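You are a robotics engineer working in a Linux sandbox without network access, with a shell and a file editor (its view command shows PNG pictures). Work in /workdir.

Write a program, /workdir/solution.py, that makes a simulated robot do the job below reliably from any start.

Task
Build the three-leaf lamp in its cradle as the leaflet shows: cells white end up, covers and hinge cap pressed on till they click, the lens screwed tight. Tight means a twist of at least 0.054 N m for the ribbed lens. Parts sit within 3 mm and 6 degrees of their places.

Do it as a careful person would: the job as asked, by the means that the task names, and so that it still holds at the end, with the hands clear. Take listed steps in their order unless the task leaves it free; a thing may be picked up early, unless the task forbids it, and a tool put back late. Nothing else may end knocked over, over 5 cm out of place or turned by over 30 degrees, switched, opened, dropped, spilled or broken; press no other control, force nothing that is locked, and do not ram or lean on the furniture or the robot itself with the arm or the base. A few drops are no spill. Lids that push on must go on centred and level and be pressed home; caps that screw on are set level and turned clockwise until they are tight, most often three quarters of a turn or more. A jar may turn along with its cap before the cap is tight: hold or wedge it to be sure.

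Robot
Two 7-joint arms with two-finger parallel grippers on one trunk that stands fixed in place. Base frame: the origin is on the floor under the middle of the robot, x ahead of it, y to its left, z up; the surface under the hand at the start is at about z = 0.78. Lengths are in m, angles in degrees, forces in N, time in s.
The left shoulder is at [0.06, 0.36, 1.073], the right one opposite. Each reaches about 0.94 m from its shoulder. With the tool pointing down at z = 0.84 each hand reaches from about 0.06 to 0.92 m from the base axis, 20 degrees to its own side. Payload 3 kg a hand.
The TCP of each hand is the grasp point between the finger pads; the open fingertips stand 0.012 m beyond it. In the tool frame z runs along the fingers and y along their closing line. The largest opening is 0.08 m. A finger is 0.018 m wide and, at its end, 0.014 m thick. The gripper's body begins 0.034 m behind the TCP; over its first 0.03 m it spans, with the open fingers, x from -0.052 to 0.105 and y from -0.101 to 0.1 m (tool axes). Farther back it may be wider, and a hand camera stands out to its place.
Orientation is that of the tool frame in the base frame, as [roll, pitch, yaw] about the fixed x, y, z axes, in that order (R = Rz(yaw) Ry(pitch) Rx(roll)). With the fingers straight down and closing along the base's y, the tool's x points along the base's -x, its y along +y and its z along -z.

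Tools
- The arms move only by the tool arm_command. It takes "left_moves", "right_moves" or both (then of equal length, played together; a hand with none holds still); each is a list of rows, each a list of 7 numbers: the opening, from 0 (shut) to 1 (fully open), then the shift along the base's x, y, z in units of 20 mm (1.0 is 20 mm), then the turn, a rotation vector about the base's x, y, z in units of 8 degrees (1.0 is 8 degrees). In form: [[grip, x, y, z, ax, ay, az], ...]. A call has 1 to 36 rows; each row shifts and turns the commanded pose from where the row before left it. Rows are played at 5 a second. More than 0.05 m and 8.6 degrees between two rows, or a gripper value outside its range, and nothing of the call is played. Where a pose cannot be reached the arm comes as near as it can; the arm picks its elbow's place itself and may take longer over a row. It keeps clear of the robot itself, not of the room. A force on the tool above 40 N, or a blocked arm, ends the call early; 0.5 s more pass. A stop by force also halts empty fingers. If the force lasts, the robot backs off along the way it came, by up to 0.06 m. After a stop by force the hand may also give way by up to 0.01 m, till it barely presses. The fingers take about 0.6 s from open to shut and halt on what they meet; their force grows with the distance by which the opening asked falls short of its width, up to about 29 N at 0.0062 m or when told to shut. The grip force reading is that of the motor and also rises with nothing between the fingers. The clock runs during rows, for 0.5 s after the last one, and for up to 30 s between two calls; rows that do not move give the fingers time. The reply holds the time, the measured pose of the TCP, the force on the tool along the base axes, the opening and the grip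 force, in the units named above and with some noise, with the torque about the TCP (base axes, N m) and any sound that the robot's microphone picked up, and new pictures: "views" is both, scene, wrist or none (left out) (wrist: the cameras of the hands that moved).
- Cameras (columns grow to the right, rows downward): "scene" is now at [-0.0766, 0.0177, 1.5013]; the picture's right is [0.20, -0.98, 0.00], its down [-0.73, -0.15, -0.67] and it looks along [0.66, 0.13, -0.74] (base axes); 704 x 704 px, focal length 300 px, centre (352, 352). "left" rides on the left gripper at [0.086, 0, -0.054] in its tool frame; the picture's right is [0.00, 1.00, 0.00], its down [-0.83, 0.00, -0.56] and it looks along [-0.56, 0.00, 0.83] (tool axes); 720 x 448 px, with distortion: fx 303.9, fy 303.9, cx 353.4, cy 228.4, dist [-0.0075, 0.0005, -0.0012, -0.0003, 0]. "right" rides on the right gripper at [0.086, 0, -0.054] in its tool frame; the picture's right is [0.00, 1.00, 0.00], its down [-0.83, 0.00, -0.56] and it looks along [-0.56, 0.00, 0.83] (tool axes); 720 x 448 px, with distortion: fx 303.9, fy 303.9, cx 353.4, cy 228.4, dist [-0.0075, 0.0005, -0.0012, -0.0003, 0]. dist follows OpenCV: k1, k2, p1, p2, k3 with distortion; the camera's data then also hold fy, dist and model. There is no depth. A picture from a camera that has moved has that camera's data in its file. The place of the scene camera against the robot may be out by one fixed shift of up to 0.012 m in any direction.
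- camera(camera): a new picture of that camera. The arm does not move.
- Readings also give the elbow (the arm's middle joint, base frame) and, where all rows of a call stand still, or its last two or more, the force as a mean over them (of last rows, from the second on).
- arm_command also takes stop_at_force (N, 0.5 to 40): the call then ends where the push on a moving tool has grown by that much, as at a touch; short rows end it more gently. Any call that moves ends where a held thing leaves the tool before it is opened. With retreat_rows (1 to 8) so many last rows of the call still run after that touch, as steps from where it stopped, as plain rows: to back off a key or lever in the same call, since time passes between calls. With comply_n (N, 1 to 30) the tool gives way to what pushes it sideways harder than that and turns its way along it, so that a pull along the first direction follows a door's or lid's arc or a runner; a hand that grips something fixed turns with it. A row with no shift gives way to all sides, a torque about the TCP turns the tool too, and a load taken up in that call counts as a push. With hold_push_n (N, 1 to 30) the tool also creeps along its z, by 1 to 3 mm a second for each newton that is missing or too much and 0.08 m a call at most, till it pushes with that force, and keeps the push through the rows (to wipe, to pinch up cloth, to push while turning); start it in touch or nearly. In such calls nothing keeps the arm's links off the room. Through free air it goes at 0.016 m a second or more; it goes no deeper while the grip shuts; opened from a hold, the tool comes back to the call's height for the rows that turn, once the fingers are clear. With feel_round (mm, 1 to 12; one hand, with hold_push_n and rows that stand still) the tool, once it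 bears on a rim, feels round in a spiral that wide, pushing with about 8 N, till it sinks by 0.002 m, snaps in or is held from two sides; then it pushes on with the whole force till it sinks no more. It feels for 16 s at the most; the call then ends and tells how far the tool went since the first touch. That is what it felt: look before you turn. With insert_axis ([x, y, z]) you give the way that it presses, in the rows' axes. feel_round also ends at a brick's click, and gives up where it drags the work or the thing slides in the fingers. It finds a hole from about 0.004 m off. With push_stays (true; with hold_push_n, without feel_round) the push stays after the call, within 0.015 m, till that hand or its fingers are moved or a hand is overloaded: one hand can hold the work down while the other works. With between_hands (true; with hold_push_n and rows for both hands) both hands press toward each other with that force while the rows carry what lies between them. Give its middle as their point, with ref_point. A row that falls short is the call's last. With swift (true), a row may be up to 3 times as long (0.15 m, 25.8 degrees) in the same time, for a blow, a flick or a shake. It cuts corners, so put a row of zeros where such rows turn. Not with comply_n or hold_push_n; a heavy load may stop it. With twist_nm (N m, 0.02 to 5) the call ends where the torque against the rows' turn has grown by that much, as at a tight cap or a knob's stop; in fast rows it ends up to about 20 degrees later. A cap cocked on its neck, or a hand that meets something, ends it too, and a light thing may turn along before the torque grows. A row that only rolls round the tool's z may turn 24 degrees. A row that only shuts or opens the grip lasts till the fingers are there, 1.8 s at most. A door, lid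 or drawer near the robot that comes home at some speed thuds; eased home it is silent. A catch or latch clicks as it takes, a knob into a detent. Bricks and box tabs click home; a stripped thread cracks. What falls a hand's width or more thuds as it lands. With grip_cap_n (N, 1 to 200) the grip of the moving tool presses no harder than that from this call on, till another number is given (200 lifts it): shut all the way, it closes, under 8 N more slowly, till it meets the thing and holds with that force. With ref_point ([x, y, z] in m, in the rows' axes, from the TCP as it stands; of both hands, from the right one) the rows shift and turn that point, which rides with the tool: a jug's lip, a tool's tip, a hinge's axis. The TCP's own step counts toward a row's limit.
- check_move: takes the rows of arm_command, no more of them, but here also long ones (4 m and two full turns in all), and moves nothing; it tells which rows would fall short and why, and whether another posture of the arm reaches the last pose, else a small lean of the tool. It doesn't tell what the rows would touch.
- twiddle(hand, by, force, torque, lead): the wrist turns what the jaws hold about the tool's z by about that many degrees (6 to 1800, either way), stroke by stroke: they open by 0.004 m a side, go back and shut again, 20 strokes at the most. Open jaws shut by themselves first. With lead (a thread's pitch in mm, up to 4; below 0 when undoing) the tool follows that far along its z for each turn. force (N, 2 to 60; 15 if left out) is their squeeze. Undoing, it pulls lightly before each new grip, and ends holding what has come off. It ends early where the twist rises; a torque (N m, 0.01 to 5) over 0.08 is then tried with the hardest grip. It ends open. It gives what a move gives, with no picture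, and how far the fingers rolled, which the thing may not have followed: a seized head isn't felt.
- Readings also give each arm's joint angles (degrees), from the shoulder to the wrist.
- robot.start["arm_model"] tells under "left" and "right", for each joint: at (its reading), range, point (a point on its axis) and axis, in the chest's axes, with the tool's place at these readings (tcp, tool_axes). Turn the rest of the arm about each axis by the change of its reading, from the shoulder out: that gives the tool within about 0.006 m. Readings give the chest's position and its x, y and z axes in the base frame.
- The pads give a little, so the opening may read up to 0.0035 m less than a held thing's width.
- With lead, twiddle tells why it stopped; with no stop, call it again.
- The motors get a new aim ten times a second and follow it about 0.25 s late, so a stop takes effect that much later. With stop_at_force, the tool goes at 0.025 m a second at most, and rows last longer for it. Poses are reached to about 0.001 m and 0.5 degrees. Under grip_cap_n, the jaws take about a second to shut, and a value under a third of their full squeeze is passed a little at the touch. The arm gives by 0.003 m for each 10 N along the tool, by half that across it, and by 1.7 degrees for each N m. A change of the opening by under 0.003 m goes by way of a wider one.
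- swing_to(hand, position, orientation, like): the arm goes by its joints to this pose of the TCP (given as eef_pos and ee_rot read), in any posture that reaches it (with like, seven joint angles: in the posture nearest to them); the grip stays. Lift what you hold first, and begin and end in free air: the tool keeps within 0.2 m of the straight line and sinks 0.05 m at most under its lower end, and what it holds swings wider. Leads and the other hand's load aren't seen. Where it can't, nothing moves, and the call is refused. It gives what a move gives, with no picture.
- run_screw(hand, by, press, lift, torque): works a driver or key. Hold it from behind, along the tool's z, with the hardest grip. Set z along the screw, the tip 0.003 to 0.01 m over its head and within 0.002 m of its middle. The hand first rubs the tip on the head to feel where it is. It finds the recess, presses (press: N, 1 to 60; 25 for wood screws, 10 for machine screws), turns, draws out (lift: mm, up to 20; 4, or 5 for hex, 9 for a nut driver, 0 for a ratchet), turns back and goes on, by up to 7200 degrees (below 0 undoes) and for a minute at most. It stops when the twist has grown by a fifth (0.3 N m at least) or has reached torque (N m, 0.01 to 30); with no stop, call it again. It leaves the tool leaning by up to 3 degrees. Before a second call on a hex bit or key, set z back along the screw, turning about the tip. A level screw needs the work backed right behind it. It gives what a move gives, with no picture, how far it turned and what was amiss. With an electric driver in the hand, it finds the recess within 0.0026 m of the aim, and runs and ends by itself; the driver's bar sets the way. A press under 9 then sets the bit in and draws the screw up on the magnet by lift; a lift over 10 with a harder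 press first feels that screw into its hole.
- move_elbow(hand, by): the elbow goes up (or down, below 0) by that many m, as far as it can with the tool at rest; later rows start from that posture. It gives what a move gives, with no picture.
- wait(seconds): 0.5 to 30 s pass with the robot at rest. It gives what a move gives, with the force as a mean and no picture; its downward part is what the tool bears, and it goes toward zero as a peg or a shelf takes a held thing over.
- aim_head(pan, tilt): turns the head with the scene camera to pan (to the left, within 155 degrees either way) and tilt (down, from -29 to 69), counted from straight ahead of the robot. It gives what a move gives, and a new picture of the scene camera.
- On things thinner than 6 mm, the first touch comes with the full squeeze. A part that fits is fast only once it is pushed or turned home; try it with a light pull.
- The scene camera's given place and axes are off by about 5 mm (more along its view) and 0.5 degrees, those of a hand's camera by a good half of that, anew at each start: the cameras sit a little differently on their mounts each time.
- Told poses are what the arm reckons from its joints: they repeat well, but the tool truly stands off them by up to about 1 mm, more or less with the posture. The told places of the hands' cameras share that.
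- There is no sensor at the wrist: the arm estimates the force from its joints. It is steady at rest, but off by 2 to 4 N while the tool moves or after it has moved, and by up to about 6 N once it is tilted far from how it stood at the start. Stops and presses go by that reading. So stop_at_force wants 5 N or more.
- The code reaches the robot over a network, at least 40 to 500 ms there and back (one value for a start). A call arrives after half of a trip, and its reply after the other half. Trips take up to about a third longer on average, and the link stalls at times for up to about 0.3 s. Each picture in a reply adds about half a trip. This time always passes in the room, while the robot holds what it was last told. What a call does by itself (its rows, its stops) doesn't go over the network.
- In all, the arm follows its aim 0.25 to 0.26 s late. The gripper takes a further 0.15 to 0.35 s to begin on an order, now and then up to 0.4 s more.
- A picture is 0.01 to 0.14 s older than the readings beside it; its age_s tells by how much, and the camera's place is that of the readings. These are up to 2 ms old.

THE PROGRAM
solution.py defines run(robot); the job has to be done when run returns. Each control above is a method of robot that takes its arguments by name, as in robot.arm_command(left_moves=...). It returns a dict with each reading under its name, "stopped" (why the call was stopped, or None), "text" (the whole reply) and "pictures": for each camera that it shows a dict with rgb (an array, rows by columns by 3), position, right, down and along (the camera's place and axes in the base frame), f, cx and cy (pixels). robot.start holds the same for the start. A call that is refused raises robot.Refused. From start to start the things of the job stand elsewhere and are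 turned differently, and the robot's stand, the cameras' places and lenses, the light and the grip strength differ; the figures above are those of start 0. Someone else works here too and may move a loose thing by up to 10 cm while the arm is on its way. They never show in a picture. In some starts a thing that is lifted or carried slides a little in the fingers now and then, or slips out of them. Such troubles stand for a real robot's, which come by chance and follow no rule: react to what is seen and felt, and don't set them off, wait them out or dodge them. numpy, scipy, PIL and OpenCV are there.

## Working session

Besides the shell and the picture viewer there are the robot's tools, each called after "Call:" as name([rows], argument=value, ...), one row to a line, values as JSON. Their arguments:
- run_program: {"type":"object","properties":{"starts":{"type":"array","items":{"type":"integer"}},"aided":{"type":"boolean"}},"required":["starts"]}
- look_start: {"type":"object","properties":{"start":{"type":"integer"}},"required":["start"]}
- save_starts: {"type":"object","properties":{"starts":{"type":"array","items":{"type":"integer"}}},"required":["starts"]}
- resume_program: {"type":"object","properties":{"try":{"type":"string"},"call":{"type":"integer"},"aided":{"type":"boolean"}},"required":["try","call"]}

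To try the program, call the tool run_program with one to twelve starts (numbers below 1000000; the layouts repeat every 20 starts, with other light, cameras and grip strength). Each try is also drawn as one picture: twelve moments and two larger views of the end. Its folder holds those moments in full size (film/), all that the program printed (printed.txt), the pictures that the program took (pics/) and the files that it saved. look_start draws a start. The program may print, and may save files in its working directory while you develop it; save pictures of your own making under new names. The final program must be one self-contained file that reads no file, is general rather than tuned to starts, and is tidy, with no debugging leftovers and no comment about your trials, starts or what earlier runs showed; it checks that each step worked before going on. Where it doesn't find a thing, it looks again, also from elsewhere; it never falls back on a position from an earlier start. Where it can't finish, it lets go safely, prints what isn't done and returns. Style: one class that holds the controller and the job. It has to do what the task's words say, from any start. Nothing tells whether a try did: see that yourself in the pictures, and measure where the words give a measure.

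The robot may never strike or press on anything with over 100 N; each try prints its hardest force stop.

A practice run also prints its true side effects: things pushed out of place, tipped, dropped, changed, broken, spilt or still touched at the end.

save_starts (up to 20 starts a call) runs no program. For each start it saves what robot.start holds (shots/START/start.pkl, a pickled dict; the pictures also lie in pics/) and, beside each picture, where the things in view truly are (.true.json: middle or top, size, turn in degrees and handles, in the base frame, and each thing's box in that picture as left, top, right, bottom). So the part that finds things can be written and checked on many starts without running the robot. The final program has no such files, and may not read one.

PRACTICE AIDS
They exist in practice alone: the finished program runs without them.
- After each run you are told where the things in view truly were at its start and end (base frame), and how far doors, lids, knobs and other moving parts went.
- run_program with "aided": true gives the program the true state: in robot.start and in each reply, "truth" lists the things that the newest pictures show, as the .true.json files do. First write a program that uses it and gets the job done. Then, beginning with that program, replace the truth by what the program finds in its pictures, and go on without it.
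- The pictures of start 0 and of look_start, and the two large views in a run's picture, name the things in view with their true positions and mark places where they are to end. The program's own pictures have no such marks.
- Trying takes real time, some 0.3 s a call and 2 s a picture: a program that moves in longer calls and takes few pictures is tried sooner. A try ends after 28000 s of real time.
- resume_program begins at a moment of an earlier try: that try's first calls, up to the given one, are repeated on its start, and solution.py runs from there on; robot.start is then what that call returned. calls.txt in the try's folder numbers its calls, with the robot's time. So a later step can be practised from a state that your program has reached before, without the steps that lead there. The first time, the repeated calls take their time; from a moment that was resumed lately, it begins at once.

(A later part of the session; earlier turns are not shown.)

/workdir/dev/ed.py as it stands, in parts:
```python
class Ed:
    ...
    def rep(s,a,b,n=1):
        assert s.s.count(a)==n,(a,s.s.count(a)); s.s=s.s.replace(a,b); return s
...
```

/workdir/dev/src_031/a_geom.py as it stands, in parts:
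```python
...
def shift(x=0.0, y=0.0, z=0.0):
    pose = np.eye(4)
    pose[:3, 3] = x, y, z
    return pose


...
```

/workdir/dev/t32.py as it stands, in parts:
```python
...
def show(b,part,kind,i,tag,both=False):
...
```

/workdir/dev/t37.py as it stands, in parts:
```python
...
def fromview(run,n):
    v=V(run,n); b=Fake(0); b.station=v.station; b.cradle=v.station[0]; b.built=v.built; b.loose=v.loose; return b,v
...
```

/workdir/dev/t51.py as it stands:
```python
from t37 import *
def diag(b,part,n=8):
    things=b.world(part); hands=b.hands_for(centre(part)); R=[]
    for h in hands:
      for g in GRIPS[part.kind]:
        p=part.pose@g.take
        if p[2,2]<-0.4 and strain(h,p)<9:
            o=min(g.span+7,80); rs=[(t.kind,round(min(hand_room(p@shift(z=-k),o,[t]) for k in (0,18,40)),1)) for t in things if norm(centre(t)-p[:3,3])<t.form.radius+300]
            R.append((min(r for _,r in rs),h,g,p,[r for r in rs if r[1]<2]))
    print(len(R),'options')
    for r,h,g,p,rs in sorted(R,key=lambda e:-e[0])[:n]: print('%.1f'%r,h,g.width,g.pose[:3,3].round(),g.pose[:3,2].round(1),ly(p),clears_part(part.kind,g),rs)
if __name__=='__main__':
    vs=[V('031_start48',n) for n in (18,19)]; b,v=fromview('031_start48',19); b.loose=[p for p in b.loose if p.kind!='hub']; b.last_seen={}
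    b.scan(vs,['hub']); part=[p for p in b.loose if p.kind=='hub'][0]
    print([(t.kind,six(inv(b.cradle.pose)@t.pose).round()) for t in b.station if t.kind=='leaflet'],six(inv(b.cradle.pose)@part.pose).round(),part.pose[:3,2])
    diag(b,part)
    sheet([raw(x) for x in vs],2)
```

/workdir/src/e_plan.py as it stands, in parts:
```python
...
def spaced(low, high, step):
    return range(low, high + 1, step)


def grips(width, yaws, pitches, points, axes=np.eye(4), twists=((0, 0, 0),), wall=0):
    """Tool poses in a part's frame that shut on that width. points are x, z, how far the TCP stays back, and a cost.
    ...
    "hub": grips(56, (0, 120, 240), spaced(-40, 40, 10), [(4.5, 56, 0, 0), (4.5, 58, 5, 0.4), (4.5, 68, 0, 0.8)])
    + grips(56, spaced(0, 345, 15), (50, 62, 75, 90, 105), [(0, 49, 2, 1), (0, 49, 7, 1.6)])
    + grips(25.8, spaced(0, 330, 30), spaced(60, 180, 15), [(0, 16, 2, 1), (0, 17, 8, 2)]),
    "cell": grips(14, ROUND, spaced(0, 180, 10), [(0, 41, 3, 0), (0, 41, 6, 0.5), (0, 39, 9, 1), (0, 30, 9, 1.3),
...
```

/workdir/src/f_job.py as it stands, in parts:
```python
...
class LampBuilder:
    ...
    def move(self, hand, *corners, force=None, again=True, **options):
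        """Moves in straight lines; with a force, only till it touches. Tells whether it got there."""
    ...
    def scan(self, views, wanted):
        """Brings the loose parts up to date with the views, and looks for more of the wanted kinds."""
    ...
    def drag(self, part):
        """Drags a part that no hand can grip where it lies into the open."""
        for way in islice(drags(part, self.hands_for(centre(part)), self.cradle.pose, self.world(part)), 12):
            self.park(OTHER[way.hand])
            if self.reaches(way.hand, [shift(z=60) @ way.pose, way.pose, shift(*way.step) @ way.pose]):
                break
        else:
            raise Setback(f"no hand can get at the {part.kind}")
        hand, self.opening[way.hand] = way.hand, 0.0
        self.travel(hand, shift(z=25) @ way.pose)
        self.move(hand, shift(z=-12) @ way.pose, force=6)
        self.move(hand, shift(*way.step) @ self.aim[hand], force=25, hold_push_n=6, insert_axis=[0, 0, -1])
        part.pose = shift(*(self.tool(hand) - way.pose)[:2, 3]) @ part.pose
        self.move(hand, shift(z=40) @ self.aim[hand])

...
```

```bash
cd /workdir/dev; python - <<'E'
from ed import Ed
with Ed('src/e_plan.py') as e:
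    e.rep('''    + grips(56, spaced(0, 345, 15), (50, 62, 75, 90, 105), [(0, 49, 2, 1), (0, 49, 7, 1.6)])
''','''    + grips(56, spaced(0, 345, 15), (50, 62, 75, 90, 105), [(0, 49, 2, 1), (0, 49, 7, 1.6)],
            twists=[(about_x, 0, 0) for about_x in (-24, -12, 0, 12, 24)])
    + grips(15, (0, 120, 240), spaced(30, 105, 15), [(37, 65, 6, 2.5), (37, 65, 9, 3)])
''')
with Ed('src/f_job.py') as e:
    e.rep('''        self.move(hand, shift(z=-12) @ way.pose, force=6)
''','''        self.move(hand, shift(z=-25) @ way.pose, force=6)
''')
E
cat > t52.py <<'E'
from t51 import *
for ns in ((18,19),(26,27),(34,35)):
    vs=[V('031_start48',n) for n in ns]; b,v=fromview('031_start48',ns[1]); b.loose=[p for p in b.loose if p.kind!='hub']; b.last_seen={}
    b.scan(vs,['hub']); part=[p for p in b.loose if p.kind=='hub'][0]; show(b,part,'hub',0,ns,True)
E
python t52.py | cut -c1-330; cat mc1.txt
```

```text
(18, 19) hub over 7s left cost 9.0 [-21.  37.  67.] [ 0.48 -0.84 -0.26] twist [-0.  0. -0.] [-0.  0. -0.] open 29 room 3.6 lean [  9. -33.] yaw -45 | then lean [-38.   0.] yaw -90 ('lean [38.  0.] yaw 90', array([ 400.,  -31., 1017.]), [[-0.0, 0.0, -1.0], [-2.2, 3.9, 56.0]])
(18, 19) hub aside 8s left cost 15.2 [-21.  37.  67.] [ 0.48 -0.84 -0.26] twist [-0.  0. -0.] [-0.  0. -0.] open 29 room 3.6 lean [  9. -33.] yaw -45 | then lean [0. 0.] yaw 0 [551. 550. 855.]
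(26, 27) hub aside 6s left cost 14.5 [-7. -2. 49.] [0.97 0.26 0.  ] twist [-0.  0.  0.] [ 0. -0.  0.] open 70 room 3.6 lean [-22. -20.] yaw -65 | then lean [0. 0.] yaw 0 [551. 550. 828.]
(34, 35) hub aside 6s left cost 14.5 [-7. -2. 49.] [0.97 0.26 0.  ] twist [-0.  0.  0.] [ 0. -0.  0.] open 70 room 3.7 lean [-22. -20.] yaw -65 | then lean [0. 0.] yaw 0 [551. 550. 828.]
hub {(False, 'direct'): 46, (True, 'direct'): 43, (True, 'drag'): 2, (True, 'aside'): 3, (True, 'over'): 6} max t 6
    [(4, 'drag', [-10, 127]), (52, 'drag', [3, 213])]
```

```bash
cd /workdir; pgrep -af mc.py; cat dev/mc1.txt | tail -60; wc -l src/*; cat mk.sh
```

```text
hub {(False, 'direct'): 46, (True, 'direct'): 43, (True, 'drag'): 2, (True, 'aside'): 3, (True, 'over'): 6} max t 6
    [(4, 'drag', [-10, 127]), (52, 'drag', [3, 213])]
  238 src/a_geom.py
  117 src/b_models.py
  191 src/c_vision.py
  211 src/d_detect.py
  335 src/e_plan.py
  707 src/f_job.py
 1799 total
#!/bin/bash
# usage: mk.sh dev [max setbacks] [stop at kind] | final
cd /workdir
cat src/[a-f]_*.py > solution.py
if [ "$1" = dev ]; then echo "MAX_SETBACKS = ${2:-3}; STOP_AT = '${3}'; DROPS = dict($4)" >> solution.py; cat dev/wrap.py >> solution.py; fi
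python -m py_compile solution.py && wc -l solution.py
```

```bash
cd /workdir; cat src/a_geom.py src/b_models.py
```

```text
"""Builds the three-leaf lamp in its cradle with two arms and their hand cameras.

Lengths are in mm and angles in degrees. A pose is a 4 x 4 matrix in the base frame.
Every part is modelled as a few convex solids; the same models serve to find the parts in
pictures, to measure how they sit in the fingers, and to keep the hands clear of things.
"""
from collections import Counter
from contextlib import suppress
from functools import lru_cache, partial
from itertools import islice, product
from types import SimpleNamespace as Record

import cv2
import numpy as np
from numpy.linalg import inv, norm
from scipy.spatial import ConvexHull
from scipy.spatial.transform import Rotation


# ---------------------------------------------------------------- poses

def shift(x=0.0, y=0.0, z=0.0):
    pose = np.eye(4)
    pose[:3, 3] = x, y, z
    return pose


def spin(vector):
    """The turn about the origin by a rotation vector."""
    pose = np.eye(4)
    pose[:3, :3] = cv2.Rodrigues(np.radians(np.asarray(vector, float)))[0]
    return pose


def turn(axis, angle):
    return spin([angle * (axis == name) for name in "xyz"])


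def rotvec(pose):
    return Rotation.from_matrix(pose[:3, :3]).as_rotvec(degrees=True)


def carry(pose, points):
    return np.asarray(points) @ pose[:3, :3].T + pose[:3, 3]


def placed(pose, point):
    """The orientation of pose, at point."""
    return shift(*(np.asarray(point) - pose[:3, 3])) @ pose


def angle_between(a, b):
    return np.degrees(np.arctan2(norm(np.cross(a, b)), np.dot(a, b)))


def unit(vectors):
    return vectors / np.maximum(norm(vectors, axis=-1, keepdims=True), 1e-9)


def heading(vector):
    return np.degrees(np.arctan2(vector[1], vector[0]))


def wrap(angle, period=360.0):
    return (angle + period / 2) % period - period / 2


def facing(direction):
    """The shortest turn that takes z to the direction."""
    return spin(unit(np.cross(UP, direction) + (1e-8, 0, 0)) * angle_between(UP, direction))


UP = np.array([0.0, 0.0, 1.0])
DOWN = turn("y", 180)


# ---------------------------------------------------------------- solids

COLOURS = ["any", "orange", "purple", "white", "dark", "tan", "bright"]


def solid(points, colour=None, hides=True):
    """A convex solid. Without a colour its edges are not looked for in pictures."""
    return Record(points=np.asarray(points, float), colour=colour, hides=hides)


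def box(xs, ys, zs, colour=None):
    return solid([(x, y, z) for x in xs for y in ys for z in zs], colour)


def ring(radius, z, sides=36):
    angles = np.linspace(0, 2 * np.pi, sides, endpoint=False)
    radius *= 2 / (1 + np.cos(np.pi / sides))
    return np.c_[radius * np.cos(angles), radius * np.sin(angles), np.full(sides, z)]


def lathe(profile, colour=None, sides=36, hides=True):
    return solid(np.vstack([ring(radius, z, sides) for radius, z in profile]), colour, hides)


def outline(length, width, corner, z):
    """A rectangle with round corners."""
    arc = [(np.cos(a), np.sin(a)) for a in np.linspace(0, np.pi / 2, 4)]
    quarter = np.array([(length / 2 + corner * (c - 1), width / 2 + corner * (s - 1), z) for c, s in arc])
    half = np.vstack([quarter, quarter[::-1] * (-1, 1, 1)])
    return np.vstack([half, half * (-1, -1, 1)])


def slab(length, width, corner, profile, colour, hides=True):
    layers = [outline(length - 2 * inset, width - 2 * inset, corner - inset, z) for inset, z in profile]
    return solid(np.vstack(layers), colour, hides)


def moved(pose, solids):
    return [solid(carry(pose, s.points), s.colour, s.hides) for s in solids]


def threefold(solids):
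    return [s for angle in (0, 120, 240) for s in moved(turn("z", angle), solids)]


def loop(points, normal=UP):
    """A closed line that shows on a face, as edges."""
    return [(a, b, normal, normal) for a, b in zip(points, np.roll(points, -1, axis=0))]


def hull_edges(hull):
    for face, neighbours in enumerate(hull.neighbors):
        for corner, other in enumerate(neighbours):
            first, second = hull.equations[[face, other], :3]
            if other > face and first @ second < 0.99999:
                a, b = hull.points[np.delete(hull.simplices[face], corner)]
                yield a, b, first, second


def edge_points(edges, colour):
    """Rows of point, step along the edge, the normals of its two faces, and colour."""
    rows = [np.empty((0, 13))]
    for a, b, first, second in edges:
        count = max(1, round(norm(b - a) / 1.2))
        points = a + np.outer((np.arange(count) + 0.5) / count, b - a)
        rows.append(np.c_[points, np.tile(np.r_[(b - a) / count, first, second, COLOURS.index(colour)], (count, 1))])
    return np.vstack(rows)


def flush(rows, hull):
    """Which edge points show no edge, because the hull carries one of their faces on."""
    def inside(one, two):
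        points = rows[:, :3] + 0.3 * (one * rows[:, 6:9] + two * rows[:, 9:12])
        return (points @ hull.equations[:, :3].T + hull.equations[:, 3]).max(1) < 0

    return (inside(1, -1) | inside(-1, 1)) & ~inside(1, 1)


def skin(hull, spacing):
    """Points spread over the faces of a hull."""
    points = []
    for corners in hull.points[hull.simplices]:
        apex = np.argmax(norm(np.roll(corners, 1, 0) - np.roll(corners, -1, 0), axis=1))
        a, b, c = np.roll(corners, -apex, 0)
        u, v = np.meshgrid(*(np.linspace(0, 1, int(norm(p - a) / spacing) + 2) for p in (b, c)))
        points.append(a + np.c_[u[u + v < 1.001], v[u + v < 1.001]] @ np.array([b - a, c - a]))
    points = np.vstack(points)
    return points[np.unique((points / (0.6 * spacing)).round(), axis=0, return_index=True)[1]]


def shape(solids, marks=(), mark_colour="any", spacing=3.0):
    """Solids and marks, with their planes, points along their edges and points on their skin."""
    hulls = [ConvexHull(s.points) for s in solids]
    rows = [edge_points(marks, mark_colour)]
    for s, hull in zip(solids, hulls):
        if s.colour:
            own = edge_points(hull_edges(hull), s.colour)
            for other, other_hull in zip(solids, hulls):
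                if other is not s and other.colour == s.colour:
                    own = own[~flush(own, other_hull)]
            rows.append(own)
    rows = np.vstack(rows)
    bend = (rows[:, 6:9] * rows[:, 9:12]).sum(1)
    planes = [np.unique(hull.equations.round(4), axis=0) for s, hull in zip(solids, hulls) if s.hides]
    corners = np.vstack([s.points for s in solids])
    middle = (corners.min(0) + corners.max(0)) / 2 * (0, 0, 1)
    return Record(
        solids=solids, corners=corners, low=corners.min(0), high=corners.max(0), middle=middle,
        radius=norm(corners - middle, axis=1).max(),
        planes=np.vstack(planes).astype(np.float32), starts=np.cumsum([0] + [len(p) for p in planes[:-1]]),
        points=rows[:, :3], steps=rows[:, 3:6], first=rows[:, 6:9], second=rows[:, 9:12], colours=rows[:, 12],
        sharp=(bend < 0.6) | (bend > 0.99999), main=np.bincount(rows[:, 12].astype(int), minlength=1).argmax(),
        skin=np.vstack([skin(hull, spacing) for hull in hulls]) if spacing else corners)


def thing(kind, form, pose):
    return Record(kind=kind, form=form, pose=pose, merit=0.7, flat=False, refusals=0)


def centre(item):
    return carry(item.pose, item.form.middle)


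def distances(form, points):
    """How far points (in the frame of the form) lie outside it; negative inside."""
    heights = points.astype(np.float32) @ form.planes[:, :3].T + form.planes[:, 3]
    return np.maximum.reduceat(heights, form.starts, axis=1).min(1)


def hidden(points, eye, item, margin):
    """Which points the item, grown by margin, hides from the eye."""
    back = inv(item.pose)
    points, eye, form = carry(back, points), carry(back, eye), item.form
    rays, to_middle = points - eye, form.middle - eye
    along = np.clip(rays @ to_middle / (rays * rays).sum(1), 0, 1)
    result = norm(along[:, None] * rays - to_middle, axis=1) < form.radius + 1
    if result.any():
        near = points[result].astype(np.float32) @ form.planes[:, :3].T + form.planes[:, 3] - margin
        far = (form.planes[:, :3] @ eye + form.planes[:, 3] - margin).astype(np.float32)
        cross = near / np.where(near == far, 1, near - far)
        enter = np.where(near > 0, np.where(far > 0, 2, cross), 0)
        leave = np.where(far > 0, np.where(near > 0, -1, cross), 1)
        result[result] = (np.maximum.reduceat(enter, form.starts, axis=1)
                          < np.minimum.reduceat(leave, form.starts, axis=1)).any(1)
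    return result


def overlap(item, other):
    """The share of the item that lies within the other's bounds."""
    points = carry(inv(other.pose) @ item.pose, 0.7 * item.form.skin + 0.3 * item.form.middle)
    return ((points > other.form.low) & (points < other.form.high)).all(1).mean()


def clearance(points, things, enough):
    """How far the points stay from the things, up to enough; negative where they reach in."""
    least = enough
    for item in things:
        local = carry(inv(item.pose), points)
        local = local[((local > item.form.low - enough) & (local < item.form.high + enough)).all(1)]
        if len(local):
            least = min(least, float(distances(item.form, local).min()))
    return least


# ---------------------------------------------------------------- models

def hub_form():
    fork = []
    for ys in ((4.6, 7.5), (-7.5, -4.6)):
        foot = [(x, y, z) for y in ys for x, z in ((26, 58.6), (37.7, 58.6), (41.5, 62.4), (41.5, 65.6), (26, 65.6))]
        fork += [solid(foot, "orange"), box((26, 32.2), ys, (65.6, 72.4), "orange"), box((36, 41.5), ys, (65.6, 72.4), "orange")]
    body = [(15.2, 27), (25.7, 34.8), (28, 39.4), (28, 71.8)]
    holes = [edge for angle in (60, 180, 300) for edge in loop(carry(turn("z", angle) @ shift(x=14.5), ring(7.4, 71.8, 20)))]
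    return shape([lathe([(4.5, 0), (12.9, 7.5), (12.9, 27)], "any", 24), lathe(body),
                  lathe(body + [(24.2, 75)], "orange", hides=False), *threefold(fork)], holes + loop(ring(22.9, 75)))


def cell_form():
    return shape([lathe([(5.8, 0), (7, 1.2), (7, 42.6)], "purple", 24), lathe([(7, 42.6), (7, 47.2)], "white", 24),
                  lathe([(7, 47.2), (7, 48), (6.6, 48.4)], "purple", 24)], loop(ring(4.6, 48.4, 20)), spacing=2)


def leaf_form():
    walls = [box((-41, 41), (17.5 * s, 19.5 * s), (1, 12.5)) for s in (-1, 1)]
    walls += [box((39.5 * s, 41.5 * s), (-18, 18), (1, 12.5)) for s in (-1, 1)]
    pin = moved(shift(50.8, 0, 7.5) @ turn("x", 90), [lathe([(1.5, 3.8 * s), (1.5, 9.1 * s)], "white", 12) for s in (-1, 1)])
    body = slab(84, 40, 4.5, [(2.7, 0), (0.8, 0.8), (0, 2.7), (0, 12.3), (0.7, 13)], "dark", hides=False)
    return shape([body, box((-40, 40), (-18, 18), (0.5, 3)), box((41.9, 54.6), (-3.8, 3.8), (4.3, 11.4), "dark"), *walls, *pin],
                 loop(outline(77.4, 33.4, 2, 12.8)))


def strip_form():
    return shape([box((-37, 37), (-15, 15), (0, 1.6), "white"), box((-4, 4), (-6, 6), (1.6, 5.2), "dark")])


def cover_form():
    return shape([slab(84, 40, 3.2, [(1.7, 4), (0.5, 4.5), (0, 5.7), (0, 10.5), (0.75, 12.25), (2.5, 13)], "white"),
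                  box((-38, 38), (-16, 16), (0, 4), "white")])


def cap_form():
    return shape([lathe([(41, 0), (41, 2)], "orange", 48), lathe([(26.9, 2), (26.9, 18), (26, 19)], "orange"),
                  lathe([(22.1, 19), (22.1, 25.6)], "orange"), lathe([(19.6, 25.6), (19.6, 26.3)], "white")],
                 loop(ring(24.5, 0), -UP))


def lens_form():
    return shape([lathe([(25.5, 0), (25.5, 16.3), (23.8, 19.6), (19, 23.3), (11, 25.4), (3, 26)], "white")],
                 loop(ring(22.5, 0), -UP))


def cradle_form():
    arm = [box((22, 124), (-19.9, 19.9), (7.7, 8), "white"), box((62.3, 120), (-12.9, 12.9), (8, 69.2), "tan"),
           box((108.3, 120), (-24.3, 24.3), (62, 69.2), "tan"),
           *(box((108.3, 120), (21.3 * s, 24.3 * s), (69.2, 75.2), "tan") for s in (-1, 1))]
    pins = [s for y in (-11, 11) for s in moved(shift(36.2, y), [lathe([(2.4, 8), (2.4, 71)], "any", 10)])]
    return shape([lathe([(34, 7.7), (34, 8)], "white"), lathe([(21.9, 8), (21.9, 34)], "tan"), *pins, *threefold(arm)],
                 loop(ring(13.4, 34)))


def finger_solids(opening):
    tip = list(product((-9, 9), (0, 14.5), (-6, 12)))
    link = [(x, y, z) for x in (-10, 10) for y, z in ((8, -6), (14.5, -6), (27, -22), (27, -34), (11, -34), (11, -22))]
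    return [solid(np.add(points, (0, opening / 2, 0)) * (1, side, 1)) for points in (tip, link) for side in (-1, 1)]


@lru_cache(maxsize=None)
def finger_form(opening):
    return shape(finger_solids(opening), spacing=3.5)


def body_form():
    """The gripper's body with its cameras and the wrist, in the tool frame."""
    def prism(section, half_width):
        return solid([(x, y, z) for x, z in section for y in (-half_width, half_width)])

    return shape([prism([(x * side, z) for x, z in ((17, -34), (22, -48), (22, -105)) for side in (-1, 1)], 101),
                  box((-31, 31), (-45, 45), (-105, -70)), box((-52, -20), (-17, 17), (-85, -46)),
                  prism([(97, -50), (77, -63), (111, -70), (91, -84)], 17), prism([(85, -66), (91, -76), (20, -88), (28, -104)], 6),
                  lathe([(46, -250), (46, -105)], sides=10), box((-30, 30), (-95, 95), (-150, -105))], spacing=8)


def pad_form(opening):
    """The borders of the black finger pads as the hand's camera sees them."""
    lines = [((9, 9.3, -5), (9, 9.3, 7.5), (1, 1, 0)), ((7, 8.75, -6), (-8, 8.75, -6), (0, 1, -1.5)),
             ((9, 0, 8.55), (9, 8, 8.55), (1, 0, 0.9)), ((-9.3, 1, -6), (-9.3, 7.5, -6), (-0.4, 0, -1))]
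    marks = [((np.add(a, (0, opening / 2, 0))) * side, np.add(b, (0, opening / 2, 0)) * side, *[unit(out * side)] * 2)
             for a, b, out in lines for side in np.array([(1, 1, 1), (1, -1, 1)])]
    return shape([box((-1, 1), (-1, 1), (-1, 1))], marks, "dark")


def holders_form():
    rings = [s for x, y, radius, top in ((82, 208, 19.8, 24), (-48, 155, 11.4, 16), (-48, 200, 11.4, 16), (-48, 245, 11.4, 16))
             for s in moved(shift(x, y), [lathe([(radius, 0), (radius, top)], "tan", 20)])]
    risers = [box((x - 10, x + 10), (y - 5, y + 5), (0, 9.5), "tan") for x in (-54, 24, 102) for y in (-229, -181)]
    return shape(rings + risers, spacing=None)


def leaflet_form():
    face = [(x, y, z) for y in (-210, 210) for x, z in ((0, 0), (0, 4), (167, 265), (171, 263), (6, 0))]
    return shape([solid(face, "white"), box((3, 190), (-210, 210), (0, 2), "white")], spacing=None)


def surroundings_form():
    """The press, its button and the trays of other work, all to be kept clear of."""
    return shape([box((255, 560), (-570, -380), (-8, 500)), box((256, 336), (-382, -301), (-8, 59)),
                  box((277, 315), (-360, -322), (59, 80)), box((233, 258), (-362, -330), (-8, 30)),
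                  box((262, 340), (-310, -255), (-8, 65)),
                  box((-100, 240), (-900, -575), (-8, 30)), box((-100, 240), (765, 1000), (-8, 90)),
                  box((320, 700), (330, 1000), (-8, 65))], spacing=None)


FORMS = {
    "hub": hub_form(), "cell": cell_form(), "leaf": leaf_form(), "strip": strip_form(), "cover": cover_form(),
    "cap": cap_form(), "lens": lens_form(), "cradle": cradle_form(), "holders": holders_form(),
    "body": body_form(), "pads": pad_form(80), "leaflet": leaflet_form(), "surroundings": surroundings_form(),
    "board": shape([box((-96, 144), (-380, 380), (-8, 0), "tan"), box((-96, 144), (-380, 380), (-60, 0))], spacing=None),
    "bench": shape([box((-135, 700), (-1000, 1000), (-80, -8))], spacing=None),
    "rails": shape([box(xs, (-1000, 1000), (-9, -8), "white") for xs in ((-150, -131), (223, 245))], spacing=None)}
```

```bash
cd /workdir; cat src/c_vision.py src/d_detect.py
```

```text
# ---------------------------------------------------------------- pictures

BOARD_RGB = np.array([165.0, 150.0, 120.0])


def ramp(value, low, high):
    return np.clip((value - low) / (high - low), 0, 1)


def make_view(picture, eye, gain):
    """An undistorted, white-balanced picture with its gradients and a map for each colour."""
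    lens = np.array([[picture["f"], 0, picture["cx"]], [0, picture.get("fy", picture["f"]), picture["cy"]], [0, 0, 1]])
    size = picture["rgb"].shape[1::-1]
    maps = cv2.initUndistortRectifyMap(lens, np.array(picture.get("dist", np.zeros(5)), float), None, lens, size, cv2.CV_32FC1)
    rgb = cv2.remap(picture["rgb"].astype(np.float32), *maps, cv2.INTER_CUBIC, borderMode=cv2.BORDER_REPLICATE)
    rgb = np.maximum(rgb, 0) * np.float32(gain)
    smooth = cv2.GaussianBlur(rgb, (0, 0), 0.7)
    level = cv2.GaussianBlur(rgb.mean(2), (0, 0), 4)[..., None] + 25
    slopes = [cv2.Scharr(smooth, cv2.CV_32F, dx, 1 - dx) / 32 / level for dx in (1, 0)]
    return Record(rgb=rgb, lens=lens, size=size, eye=eye, slopes=slopes, colours=colour_maps(rgb), fingers=[])


def colour_maps(rgb):
    def tints(blur):
        image = cv2.GaussianBlur(rgb, (0, 0), blur)
        red, green, blue = np.log(image + 6).transpose(2, 0, 1)
        return image.mean(2), red - green, blue - green

    light, red, blue = tints(0.8)
    orange = ramp(red, 0.4, 0.6) * ramp(blue, 0.0, -0.15)
    purple = ramp(blue, 0.18, 0.33) * ramp(red, 0.03, 0.13)
    white = ramp(light, 70, 110) * ramp(blue - red, -0.21, -0.13) * ramp(red, -0.2, -0.12) * ramp(blue, 0.25, 0.15)
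    tan = ramp(light, 50, 80) * ramp(blue - red, -0.15, -0.22) * ramp(red, 0.3, 0.2) * ramp(red, -0.05, 0.02)
    light, red, blue = tints(1.5)
    dark = ramp(light, 150, 115) * ramp(blue - red, -0.13, -0.03) * ramp(red, -0.2, -0.1) * ramp(blue, 0.25, 0.15)
    return np.stack([np.ones_like(light), orange, purple, white, dark, tan, ramp(light, 65, 95)]).astype(np.float32)


def project(view, points):
    local = carry(inv(view.eye), points)
    return local[..., :2] / np.maximum(local[..., 2:], 1) * np.diag(view.lens)[:2] + view.lens[:2, 2]


def at_height(view, pixels, z):
    """Where the rays through pixels meet the level z."""
    pixels = np.asarray(pixels, float)
    flat = (pixels - view.lens[:2, 2]) / np.diag(view.lens)[:2]
    rays = np.concatenate([flat, np.ones_like(flat[..., :1])], -1) @ view.eye[:3, :3].T
    return view.eye[:3, 3] + rays * (z - view.eye[2, 3]) / np.minimum(rays[..., 2:], -1e-3)


def sample(image, pixels):
    return cv2.remap(image, pixels.astype(np.float32), None, cv2.INTER_LINEAR)


def in_frame(view, pixels, border=3):
    return ((pixels > border) & (pixels < np.array(view.size) - 1 - border)).all(-1)


def standing(things):
    """Those things that can hide others."""
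    return [item for item in things if item.kind not in ("bench", "board")]


def visible_edges(items, view, others, limit):
    """Points on those edges of the items that should show in the view, with their normals in the picture."""
    eye, rows = view.eye[:3, 3], []
    for item in items:
        form = item.form
        rays = carry(inv(item.pose), eye) - form.points
        first, second = (rays * form.first).sum(1) > 0, (rays * form.second).sum(1) > 0
        keep = (first != second) | (first & form.sharp)
        rim = (first != second) & (form.colours == form.main)
        steps, outward = (v[keep] @ item.pose[:3, :3].T for v in (form.steps, form.first + form.second))
        rows.append(np.c_[carry(item.pose, form.points[keep]), steps, outward, rim[keep], form.colours[keep]])
    rows = np.vstack(rows)
    pixels = project(view, rows[:, :3])
    steps = project(view, rows[:, :3] + rows[:, 3:6]) - pixels
    normals = unit(steps[:, ::-1] * (1, -1))
    normals[((project(view, rows[:, :3] + 0.1 * rows[:, 6:9]) - pixels) * normals).sum(1) < 0] *= -1
    lengths = norm(steps, axis=1) * in_frame(view, pixels) * (carry(inv(view.eye), rows[:, :3])[:, 2] > 15)
    spacing = max(1.5, lengths.sum() / limit)
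    counts = np.diff(np.floor(np.cumsum(lengths) / spacing), prepend=0)
    index = np.flatnonzero(counts)
    for item in items:
        index = index[~hidden(rows[index, :3], eye, item, -0.15)]
    unhindered = len(index)
    for item in standing(others) + view.fingers:
        index = index[~hidden(rows[index, :3], eye, item, 0.6)]
    return Record(points=rows[index, :3], pixels=pixels[index], normals=normals[index], rim=rows[index, 9] > 0,
                  colours=rows[index, 10].astype(int), lengths=counts[index] * spacing, shown=len(index) / max(unhindered, 1))


def edge_profiles(view, edges, reach):
    """How much each pixel across an edge point looks like that edge, from 0 to 1, and the raw slopes."""
    offsets = np.arange(-reach, reach + 1)
    normals = edges.normals[:, None]
    pixels = edges.pixels[:, None] + offsets[:, None] * normals
    dx, dy = (sample(slope, pixels) for slope in view.slopes)
    across = norm(dx * normals[..., :1] + dy * normals[..., 1:], axis=2)
    along = norm(dx * normals[..., 1:] - dy * normals[..., :1], axis=2)
    slope = np.maximum(across - along, 0).astype(np.float32)
    peak = slope / (cv2.dilate(slope, np.ones((1, 5))) + 1e-6)
    strength = slope ** 2 / (slope ** 2 + 0.035 ** 2) * peak ** 3
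    x, y = np.clip((pixels - 2.5 * normals).round().astype(int), 0, np.array(view.size) - 1).transpose(2, 0, 1)
    inside = view.colours[edges.colours[:, None], y, x]
    return (strength * (0.4 + 0.6 * inside)).astype(np.float32), across


def edge_motion(view, edges, frame):
    """How many pixels each edge point moves across its edge per mm and degree of motion in frame."""
    local = carry(inv(view.eye), edges.points)
    scaled = edges.normals * np.diag(view.lens)[:2] / local[:, 2:]
    pull = np.c_[scaled, -(scaled * local[:, :2]).sum(1) / local[:, 2]] @ view.eye[:3, :3].T @ frame[:3, :3]
    return np.c_[pull, np.radians(np.cross(carry(inv(frame), edges.points), pull))]


def search_step(profiles, motion, weights, guess, spread, share):
    """The motion that puts most edge points on edges: a random search that narrows down."""
    rng = np.random.default_rng(0)
    reach = profiles.shape[1] // 2
    rows = np.arange(len(motion)) * profiles.shape[1] + reach
    mean, root, best = np.zeros(6), np.diag(spread * share), np.zeros((1, 6))
    for blur in np.geomspace(max(reach / 9, 1), 0.8, 6):
        soft = cv2.dilate(profiles, np.ones((1, 2 * int(blur) + 1)))
        soft = cv2.GaussianBlur(soft, (2 * int(2 * blur) + 1, 1), blur)
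        soft[:, [0, -1]] = 0
        steps = np.vstack([best, mean + rng.standard_normal((500, 6)) @ root.T])
        moves = np.clip(np.rint(steps @ motion.T), -reach, reach).astype(int)
        scores = soft.ravel()[rows + moves] @ weights - 0.006 * (((steps + guess) / spread) ** 2).sum(1)
        best = steps[np.argsort(-scores)[:30]]
        mean = best[:10].mean(0)
        root = 1.2 * np.linalg.cholesky(np.cov(best.T) + np.diag((0.01 * spread) ** 2))
    return best[0]


def polish_step(profiles, slopes, motion, lengths, guess, spread):
    """The robust least-squares motion that takes each edge point to the nearest edge."""
    reach = profiles.shape[1] // 2
    offsets, rows = np.arange(-reach, reach + 1), np.arange(len(motion))
    found = np.argmax((profiles * np.exp(-offsets ** 2 / 12))[:, 1:-1], axis=1) + 1
    before, at, after = (slopes[rows, found + k] for k in (-1, 0, 1))
    misses = offsets[found] + np.clip(0.5 * (after - before) / np.maximum(2 * at - before - after, 1e-6), -0.7, 0.7)
    noise = np.hypot(0.35, 0.12 * norm(motion[:, :3], axis=1))
    step = np.zeros(6)
    for width in (3, 2, 1.5, 1.5):
        weights = profiles[rows, found] * lengths / 15 / noise ** 2 / (1 + ((misses - motion @ step) / noise / width) ** 2) ** 2
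        information = motion.T @ (weights[:, None] * motion) + np.diag(spread ** -2.0)
        step = np.linalg.solve(information, motion.T @ (weights * misses) - guess / spread ** 2)
    return step


def fit(items, views, others, spread, axes=np.eye(4), pivot=None):
    """Moves the items as one till their edges lie on those of the views.

    spread is how far they may be off: 3 x mm along the axes, 3 x degrees about the pivot (else their middle).
    The result holds the motion, the moved items and how well the pictures bear them out.
    """
    spread = np.array(spread, float)
    frame = placed(axes, np.mean([centre(item) for item in items], axis=0) if pivot is None else pivot)
    guess = np.zeros(6)
    for share in (1.0, 0.35, 0, 0, None):
        motion = frame @ shift(*guess[:3]) @ spin(guess[3:]) @ inv(frame)
        trial = [thing(item.kind, item.form, motion @ item.pose) for item in items]
        seen = [(view, visible_edges(trial, view, others, 400)) for view in views]
        seen = [(view, edges) for view, edges in seen if len(edges.points) > 5]
        if not seen:
            return Record(motion=np.eye(4), items=items, support=0.0, detail=0.0, length=0.0, shown=0.0)
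        moves = np.vstack([edge_motion(view, edges, frame @ shift(*guess[:3])) for view, edges in seen])
        lengths = np.concatenate([edges.lengths for _, edges in seen])
        rims = np.concatenate([edges.rim for _, edges in seen])
        reach = int(np.clip(2.5 * (share or 0) * np.percentile(norm(moves * spread, axis=1), 90), 5, 70))
        profiles, slopes = (np.vstack(part) for part in zip(*(edge_profiles(*pair, reach) for pair in seen)))
        weights = lengths * np.where(rims, 1, 0.6)
        if share:
            guess += search_step(profiles, moves, weights / weights.sum(), guess, spread, share)
        elif share == 0:
            guess += polish_step(profiles, slopes, moves, weights, guess, spread)
    hits = profiles[:, reach - 1:reach + 2].max(1) * lengths
    return Record(motion=motion, items=trial, support=hits[rims].sum() / (lengths[rims].sum() + 10),
                  detail=(hits - 0.2 * lengths)[~rims].sum() / lengths.sum(), length=weights.sum(),
                  shown=max(edges.shown for _, edges in seen))


def best_fit(rivals):
    """The fit that the pictures bear out best. The likeliest comes first: each later one must be clearly better."""
    longest = max(rival.length for rival in rivals) + 1
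    return rivals[np.argmax([(rival.support + 0.5 * rival.detail) * rival.length / longest - 0.07 * index
                             for index, rival in enumerate(rivals)])]


# ---------------------------------------------------------------- finding parts

def lying(tilts, step, period=360, rolls=(0,)):
    return [turn("z", yaw) @ turn("y", tilt) @ turn("z", roll)
            for tilt in tilts for roll in rolls for yaw in range(0, period, step)]


NESTS_IN = {"hub": ("holders", "cradle"), "cell": ("holders", "hub"), "cap": ("hub", "cell"), "lens": ("cap",)}
BOARD_Z = 788.0
COUNT = {"hub": 1, "cell": 3, "leaf": 3, "strip": 3, "cover": 3, "cap": 1, "lens": 1}
PARTS = [(kind, index) for kind, count in COUNT.items() for index in range(count)]
RESTS = {
    "hub": lying((0, 180), 15, 120) + lying((62, 90), 20, rolls=(0, 60)),
    "cell": lying((0, 180), 360) + lying((50, 90), 15),
    "leaf": lying((0, 180), 12) + [pose @ turn("x", 90 * side) for pose in lying((0,), 15) for side in (-1, 1)],
    "strip": lying((0, 180), 12, 180),
    "cover": lying((0, 180), 12, 180) + [pose @ turn("x", 90) for pose in lying((0,), 15)],
    "cap": lying((0, 180), 360) + lying((129,), 30),
    "lens": lying((0, 180), 360) + lying((90,), 30)}


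def outlines(item, view):
    """Each solid of the item as its colour and its outline in the picture, the farthest first."""
    to_eye, found = inv(view.eye) @ item.pose, []
    for s in item.form.solids:
        local = carry(to_eye, s.points)
        front, back = local[local[:, 2] > 10][:, None], local[local[:, 2] <= 10]
        if len(front):
            cuts = front + (back - front) * (front[..., 2:] - 10) / (front[..., 2:] - back[:, 2:])
            local = np.vstack([front[:, 0], cuts.reshape(-1, 3)])
            pixels = local[:, :2] / local[:, 2:] * np.diag(view.lens)[:2] + view.lens[:2, 2]
            found.append((norm(local.mean(0)), s.colour, cv2.convexHull(pixels.round().astype(np.int32))[:, 0]))
    return [(colour, polygon) for _, colour, polygon in sorted(found, key=lambda entry: -entry[0])]


def evidence(view, colour, known):
    """For each pixel, from -1 to 1, whether it shows something new of that colour; 0 where that can't be told."""
    covered = np.zeros((2, *view.size[::-1]), np.uint8)
    for item in standing(known) + view.fingers:
        for own, polygon in outlines(item, view):
            cv2.fillConvexPoly(covered[int(own == colour or item.kind in ("fingers", "body"))], polygon, 1)
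    signs = 2 * view.colours[COLOURS.index(colour)] - 1
    signs[(covered[0] > 0) & (signs < 0)] = 0
    signs[cv2.dilate(covered[1], np.ones((3, 3))) > 0] = 0
    return signs


def template(item, view):
    """The item as it would show: its top left corner, a colour for each pixel, and weights for its key colour."""
    polygons = [entry for entry in outlines(item, view) if entry[0]]
    corners = np.vstack([polygon for _, polygon in polygons] or [(0, 0)])
    low, size = corners.min(0) - 5, np.minimum(np.ptp(corners, axis=0) + 11, 700)
    colours = np.zeros(size[::-1], np.uint8)
    for colour, polygon in polygons:
        cv2.fillConvexPoly(colours, polygon - low, COLOURS.index(colour))
    inside = np.uint8(colours == item.form.main)
    around = cv2.dilate(inside, np.ones((11, 11))) - inside
    return low, colours, np.float32(0.6 * inside / max(inside.sum(), 1) - 0.4 * around / max(around.sum(), 1))


def cut_out(image, low, shape):
    return cv2.warpAffine(image, np.float32(np.c_[np.eye(2), -low]), (int(shape[1]), int(shape[0])))


def guesses(kind, view, signs, seed, level):
    """The ways in which a part may lie on that level near the seed pixel, each with how well its outline matches."""
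    form = FORMS[kind]
    for rest in RESTS[kind]:
        middle = carry(rest, form.middle)
        height = level + middle[2] - carry(rest, form.corners)[:, 2].min()
        point = at_height(view, seed, height)
        slack = int(0.7 * form.radius * view.lens[0, 0] / max(norm(point - view.eye[:3, 3]), 100))
        low, _, weights = template(thing(kind, form, placed(rest, point - middle)), view)
        window = cut_out(signs, low - slack, np.add(weights.shape, 2 * slack))
        _, score, _, offset = cv2.minMaxLoc(cv2.matchTemplate(window, weights, cv2.TM_CCORR))
        yield score + 0.06 * rest[2, 2], thing(kind, form, placed(rest, at_height(view, np.add(seed, offset) - slack, height) - middle))


def unrest(item, known):
    """How far the item floats above the known things or sinks into them."""
    points = carry(item.pose, item.form.skin)
    sunk = -clearance(points, [other for other in known if other.kind not in NESTS_IN.get(item.kind, ())], 0)
    return max(sunk, clearance(points, known, 20))


def judged(item, views, signs, known, eye, flat=False):
    """The item fitted to the views, with a merit up to about 1 for how its edges and colours match and how it rests."""
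    freedom = [(3, 3, 0.2, 0.15, 0.15, 5)] if flat else [(3, 3, 9, 7, 7, 7), facing(centre(item) - eye)]
    result = fit([item], views, known, *freedom)
    item, match, told, spots = result.items[0], 0.0, 0.15, []
    for view, own in zip(views, signs):
        low, colours, weights = template(item, view)
        window = cut_out(own, low, weights.shape)
        match, told = match + (weights * window).sum(), told + abs(weights[window != 0]).sum()
        for colour in set(np.unique(colours)) - {0, item.form.main}:
            spots += list(cut_out(view.colours[colour], low, weights.shape)[(colours == colour) & (window != 0)] - 0.3)
    item.shown, item.flat = result.shown, flat
    item.merit = (np.sqrt(result.support * max(match / told, 0)) + 0.4 * result.detail + 0.25 * sum(spots) / (len(spots) + 15)
                  + 0.03 * item.pose[2, 2] + 0.07 * flat - 0.025 * max(unrest(item, known) - 2, 0))
    return item


def about_middle(item, turns):
    """The item's pose after each of these turns about its middle."""
    return [item.pose @ shift(*item.form.middle) @ one @ shift(*-item.form.middle) for one in turns]


def flips(kind):
    return [turn(axis, 180) for axis in ("xyz" if kind == "leaf" else "x")]


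def laid_flat(item, poses, eye, known):
    """Those poses, made level and moved along the line of sight till the part rests on something known."""
    top = known[0].pose[2, 3]
    for pose in poses:
        rest = inv(facing(pose[:3, 2] * np.sign(pose[2, 2]))) @ placed(pose, (0, 0, 0))
        middle, ray = carry(rest, item.form.middle), carry(pose, item.form.middle) - eye
        for level in top + np.array([-8, 0, 9.5][:2 + (item.kind == "strip")]):
            height = level + middle[2] - carry(rest, item.form.corners)[:, 2].min()
            flat = placed(rest, eye + ray * (height - eye[2]) / ray[2] - middle)
            if abs(pose[2, 2]) > 0.9 and abs(height - eye[2] - ray[2]) < 16 and unrest(thing(item.kind, item.form, flat), known) < 3:
                yield flat


def best_variant(item, views, signs, known, eye):
    """The item, or the same turned over, end for end, nearer, farther, flat or tipped, whichever suits the views best."""
    def best(poses, flat):
        return max([item] + [judged(thing(item.kind, item.form, pose), views, signs, known, eye, flat) for pose in poses],
                   key=lambda other: other.merit)

    ray, ways_up = unit(centre(item) - eye), [np.eye(4)] + flips(item.kind)
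    item = best(about_middle(item, ways_up[1:]) + [shift(*(step * ray)) @ item.pose for step in (0, -12, 12)], False)
    if item.kind == "hub":
        item = best(about_middle(item, [turn("z", roll) for roll in range(15, 120, 15)]), False)
        item = best([item.pose], False)
    item = best(laid_flat(item, about_middle(item, ways_up), eye, known), True)
    if 0.5 < item.merit < 0.7:
        item = best(about_middle(item, [turn(axis, tip) for axis in "xy" for tip in (-22, 22)]), False)
        item = best(about_middle(item, ways_up), False)
    return item


def find_parts(views, colour, kinds, known, levels):
    """The parts of these kinds, all of one colour, that the views show beside the known things.

    levels(view, pixel) gives the heights on which a part may lie there.
    """
    found, signs = [], [evidence(view, colour, known) for view in views]
    for index, view in enumerate(views):
        open_area = cv2.GaussianBlur(signs[index], (0, 0), 2) > 0.3
        seeds = cv2.distanceTransform(np.uint8(open_area), cv2.DIST_L2, 3)
        while seeds.max() > (2 if colour == "purple" else 5):
            _, width, _, seed = cv2.minMaxLoc(seeds)
            cv2.circle(seeds, seed, int(10 + 1.5 * width), 0, -1)
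            options = sorted((option for level in levels(view, seed) for kind in kinds
                              for option in guesses(kind, view, signs[index], seed, level)), key=lambda option: -option[0])
            rivals = []
            for score, item in options:
                tried = [norm(rotvec(inv(rival.pose) @ item.pose)) for rival in rivals if rival.kind == item.kind]
                if score < max(0.25, options[0][0] - 0.25):
                    break
                if len(tried) < 7 and min(tried, default=180) > 25:
                    rivals.append(judged(item, views, signs, known + found, view.eye[:3, 3]))
            best = max(rivals, key=lambda item: item.merit, default=None)
            if best and best.merit > 0.3:
                best = best_variant(best, views, signs, known + found, view.eye[:3, 3])
            if best and best.merit > 0.5:
                found.append(best)
                signs = [evidence(other, colour, known + found) for other in views]
                seeds[signs[index] == 0] = 0
    return found


def band_shows(cell, views):
    """Whether a band breaks the cell's purple just below its upper end."""
    shares = []
    for view, z in product(views, np.arange(42.0, 47.5, 0.5)):
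        points = carry(cell.pose, ring(7, z))
        front = (unit(view.eye[:3, 3] - points) * unit(points - points.mean(0))).sum(1)
        shares.append(sample(view.colours[cell.form.main], project(view, points[np.argsort(-front)[:7]])[None]).mean())
    return min(shares) < 0.35


def find_board(views):
    """The rough pose of the bright board on the dark bench, but for a half turn."""
    xs, ys, size = np.arange(100.0, 1100, 5), np.arange(-900.0, 900, 5), np.ptp(FORMS["board"].corners, axis=0)[:2]
    grid = np.stack(np.meshgrid(xs, ys, BOARD_Z), -1)[:, :, 0]
    signs = np.zeros(grid.shape[:2], np.float32)
    for view in views:
        signs += sample(evidence(view, "bright", []), project(view, grid))
    options = []
    for yaw in range(-90, 90, 2):
        inner, outer = (cv2.fillConvexPoly(np.zeros((181, 181), np.float32),
                                           np.int32(cv2.boxPoints(((90, 90), tuple((size + margin) / 5), yaw)).round()), 1)
                        for margin in (0, 50))
        weights = inner / inner.sum() - (outer - inner) / (outer - inner).sum()
        _, score, _, (column, row) = cv2.minMaxLoc(cv2.filter2D(np.clip(signs, -1, 1), -1, weights, borderType=cv2.BORDER_CONSTANT))
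        options.append((score, shift(*grid[row, column]) @ turn("z", yaw)))
    return max(options, key=lambda option: option[0])[1]


def board_gain(views, board):
    """The factors for red, green and blue that give the board its usual colour."""
    points = carry(board, [(x, y, 0) for x in range(-80, 130, 15) for y in range(-360, 361, 15)])[None]
    colours = []
    for view in views:
        pixels = project(view, points)
        colours.append(sample(view.rgb, pixels)[sample(evidence(view, "bright", []), pixels) > 0.5])
    return BOARD_RGB / np.median(np.vstack(colours), axis=0)
```

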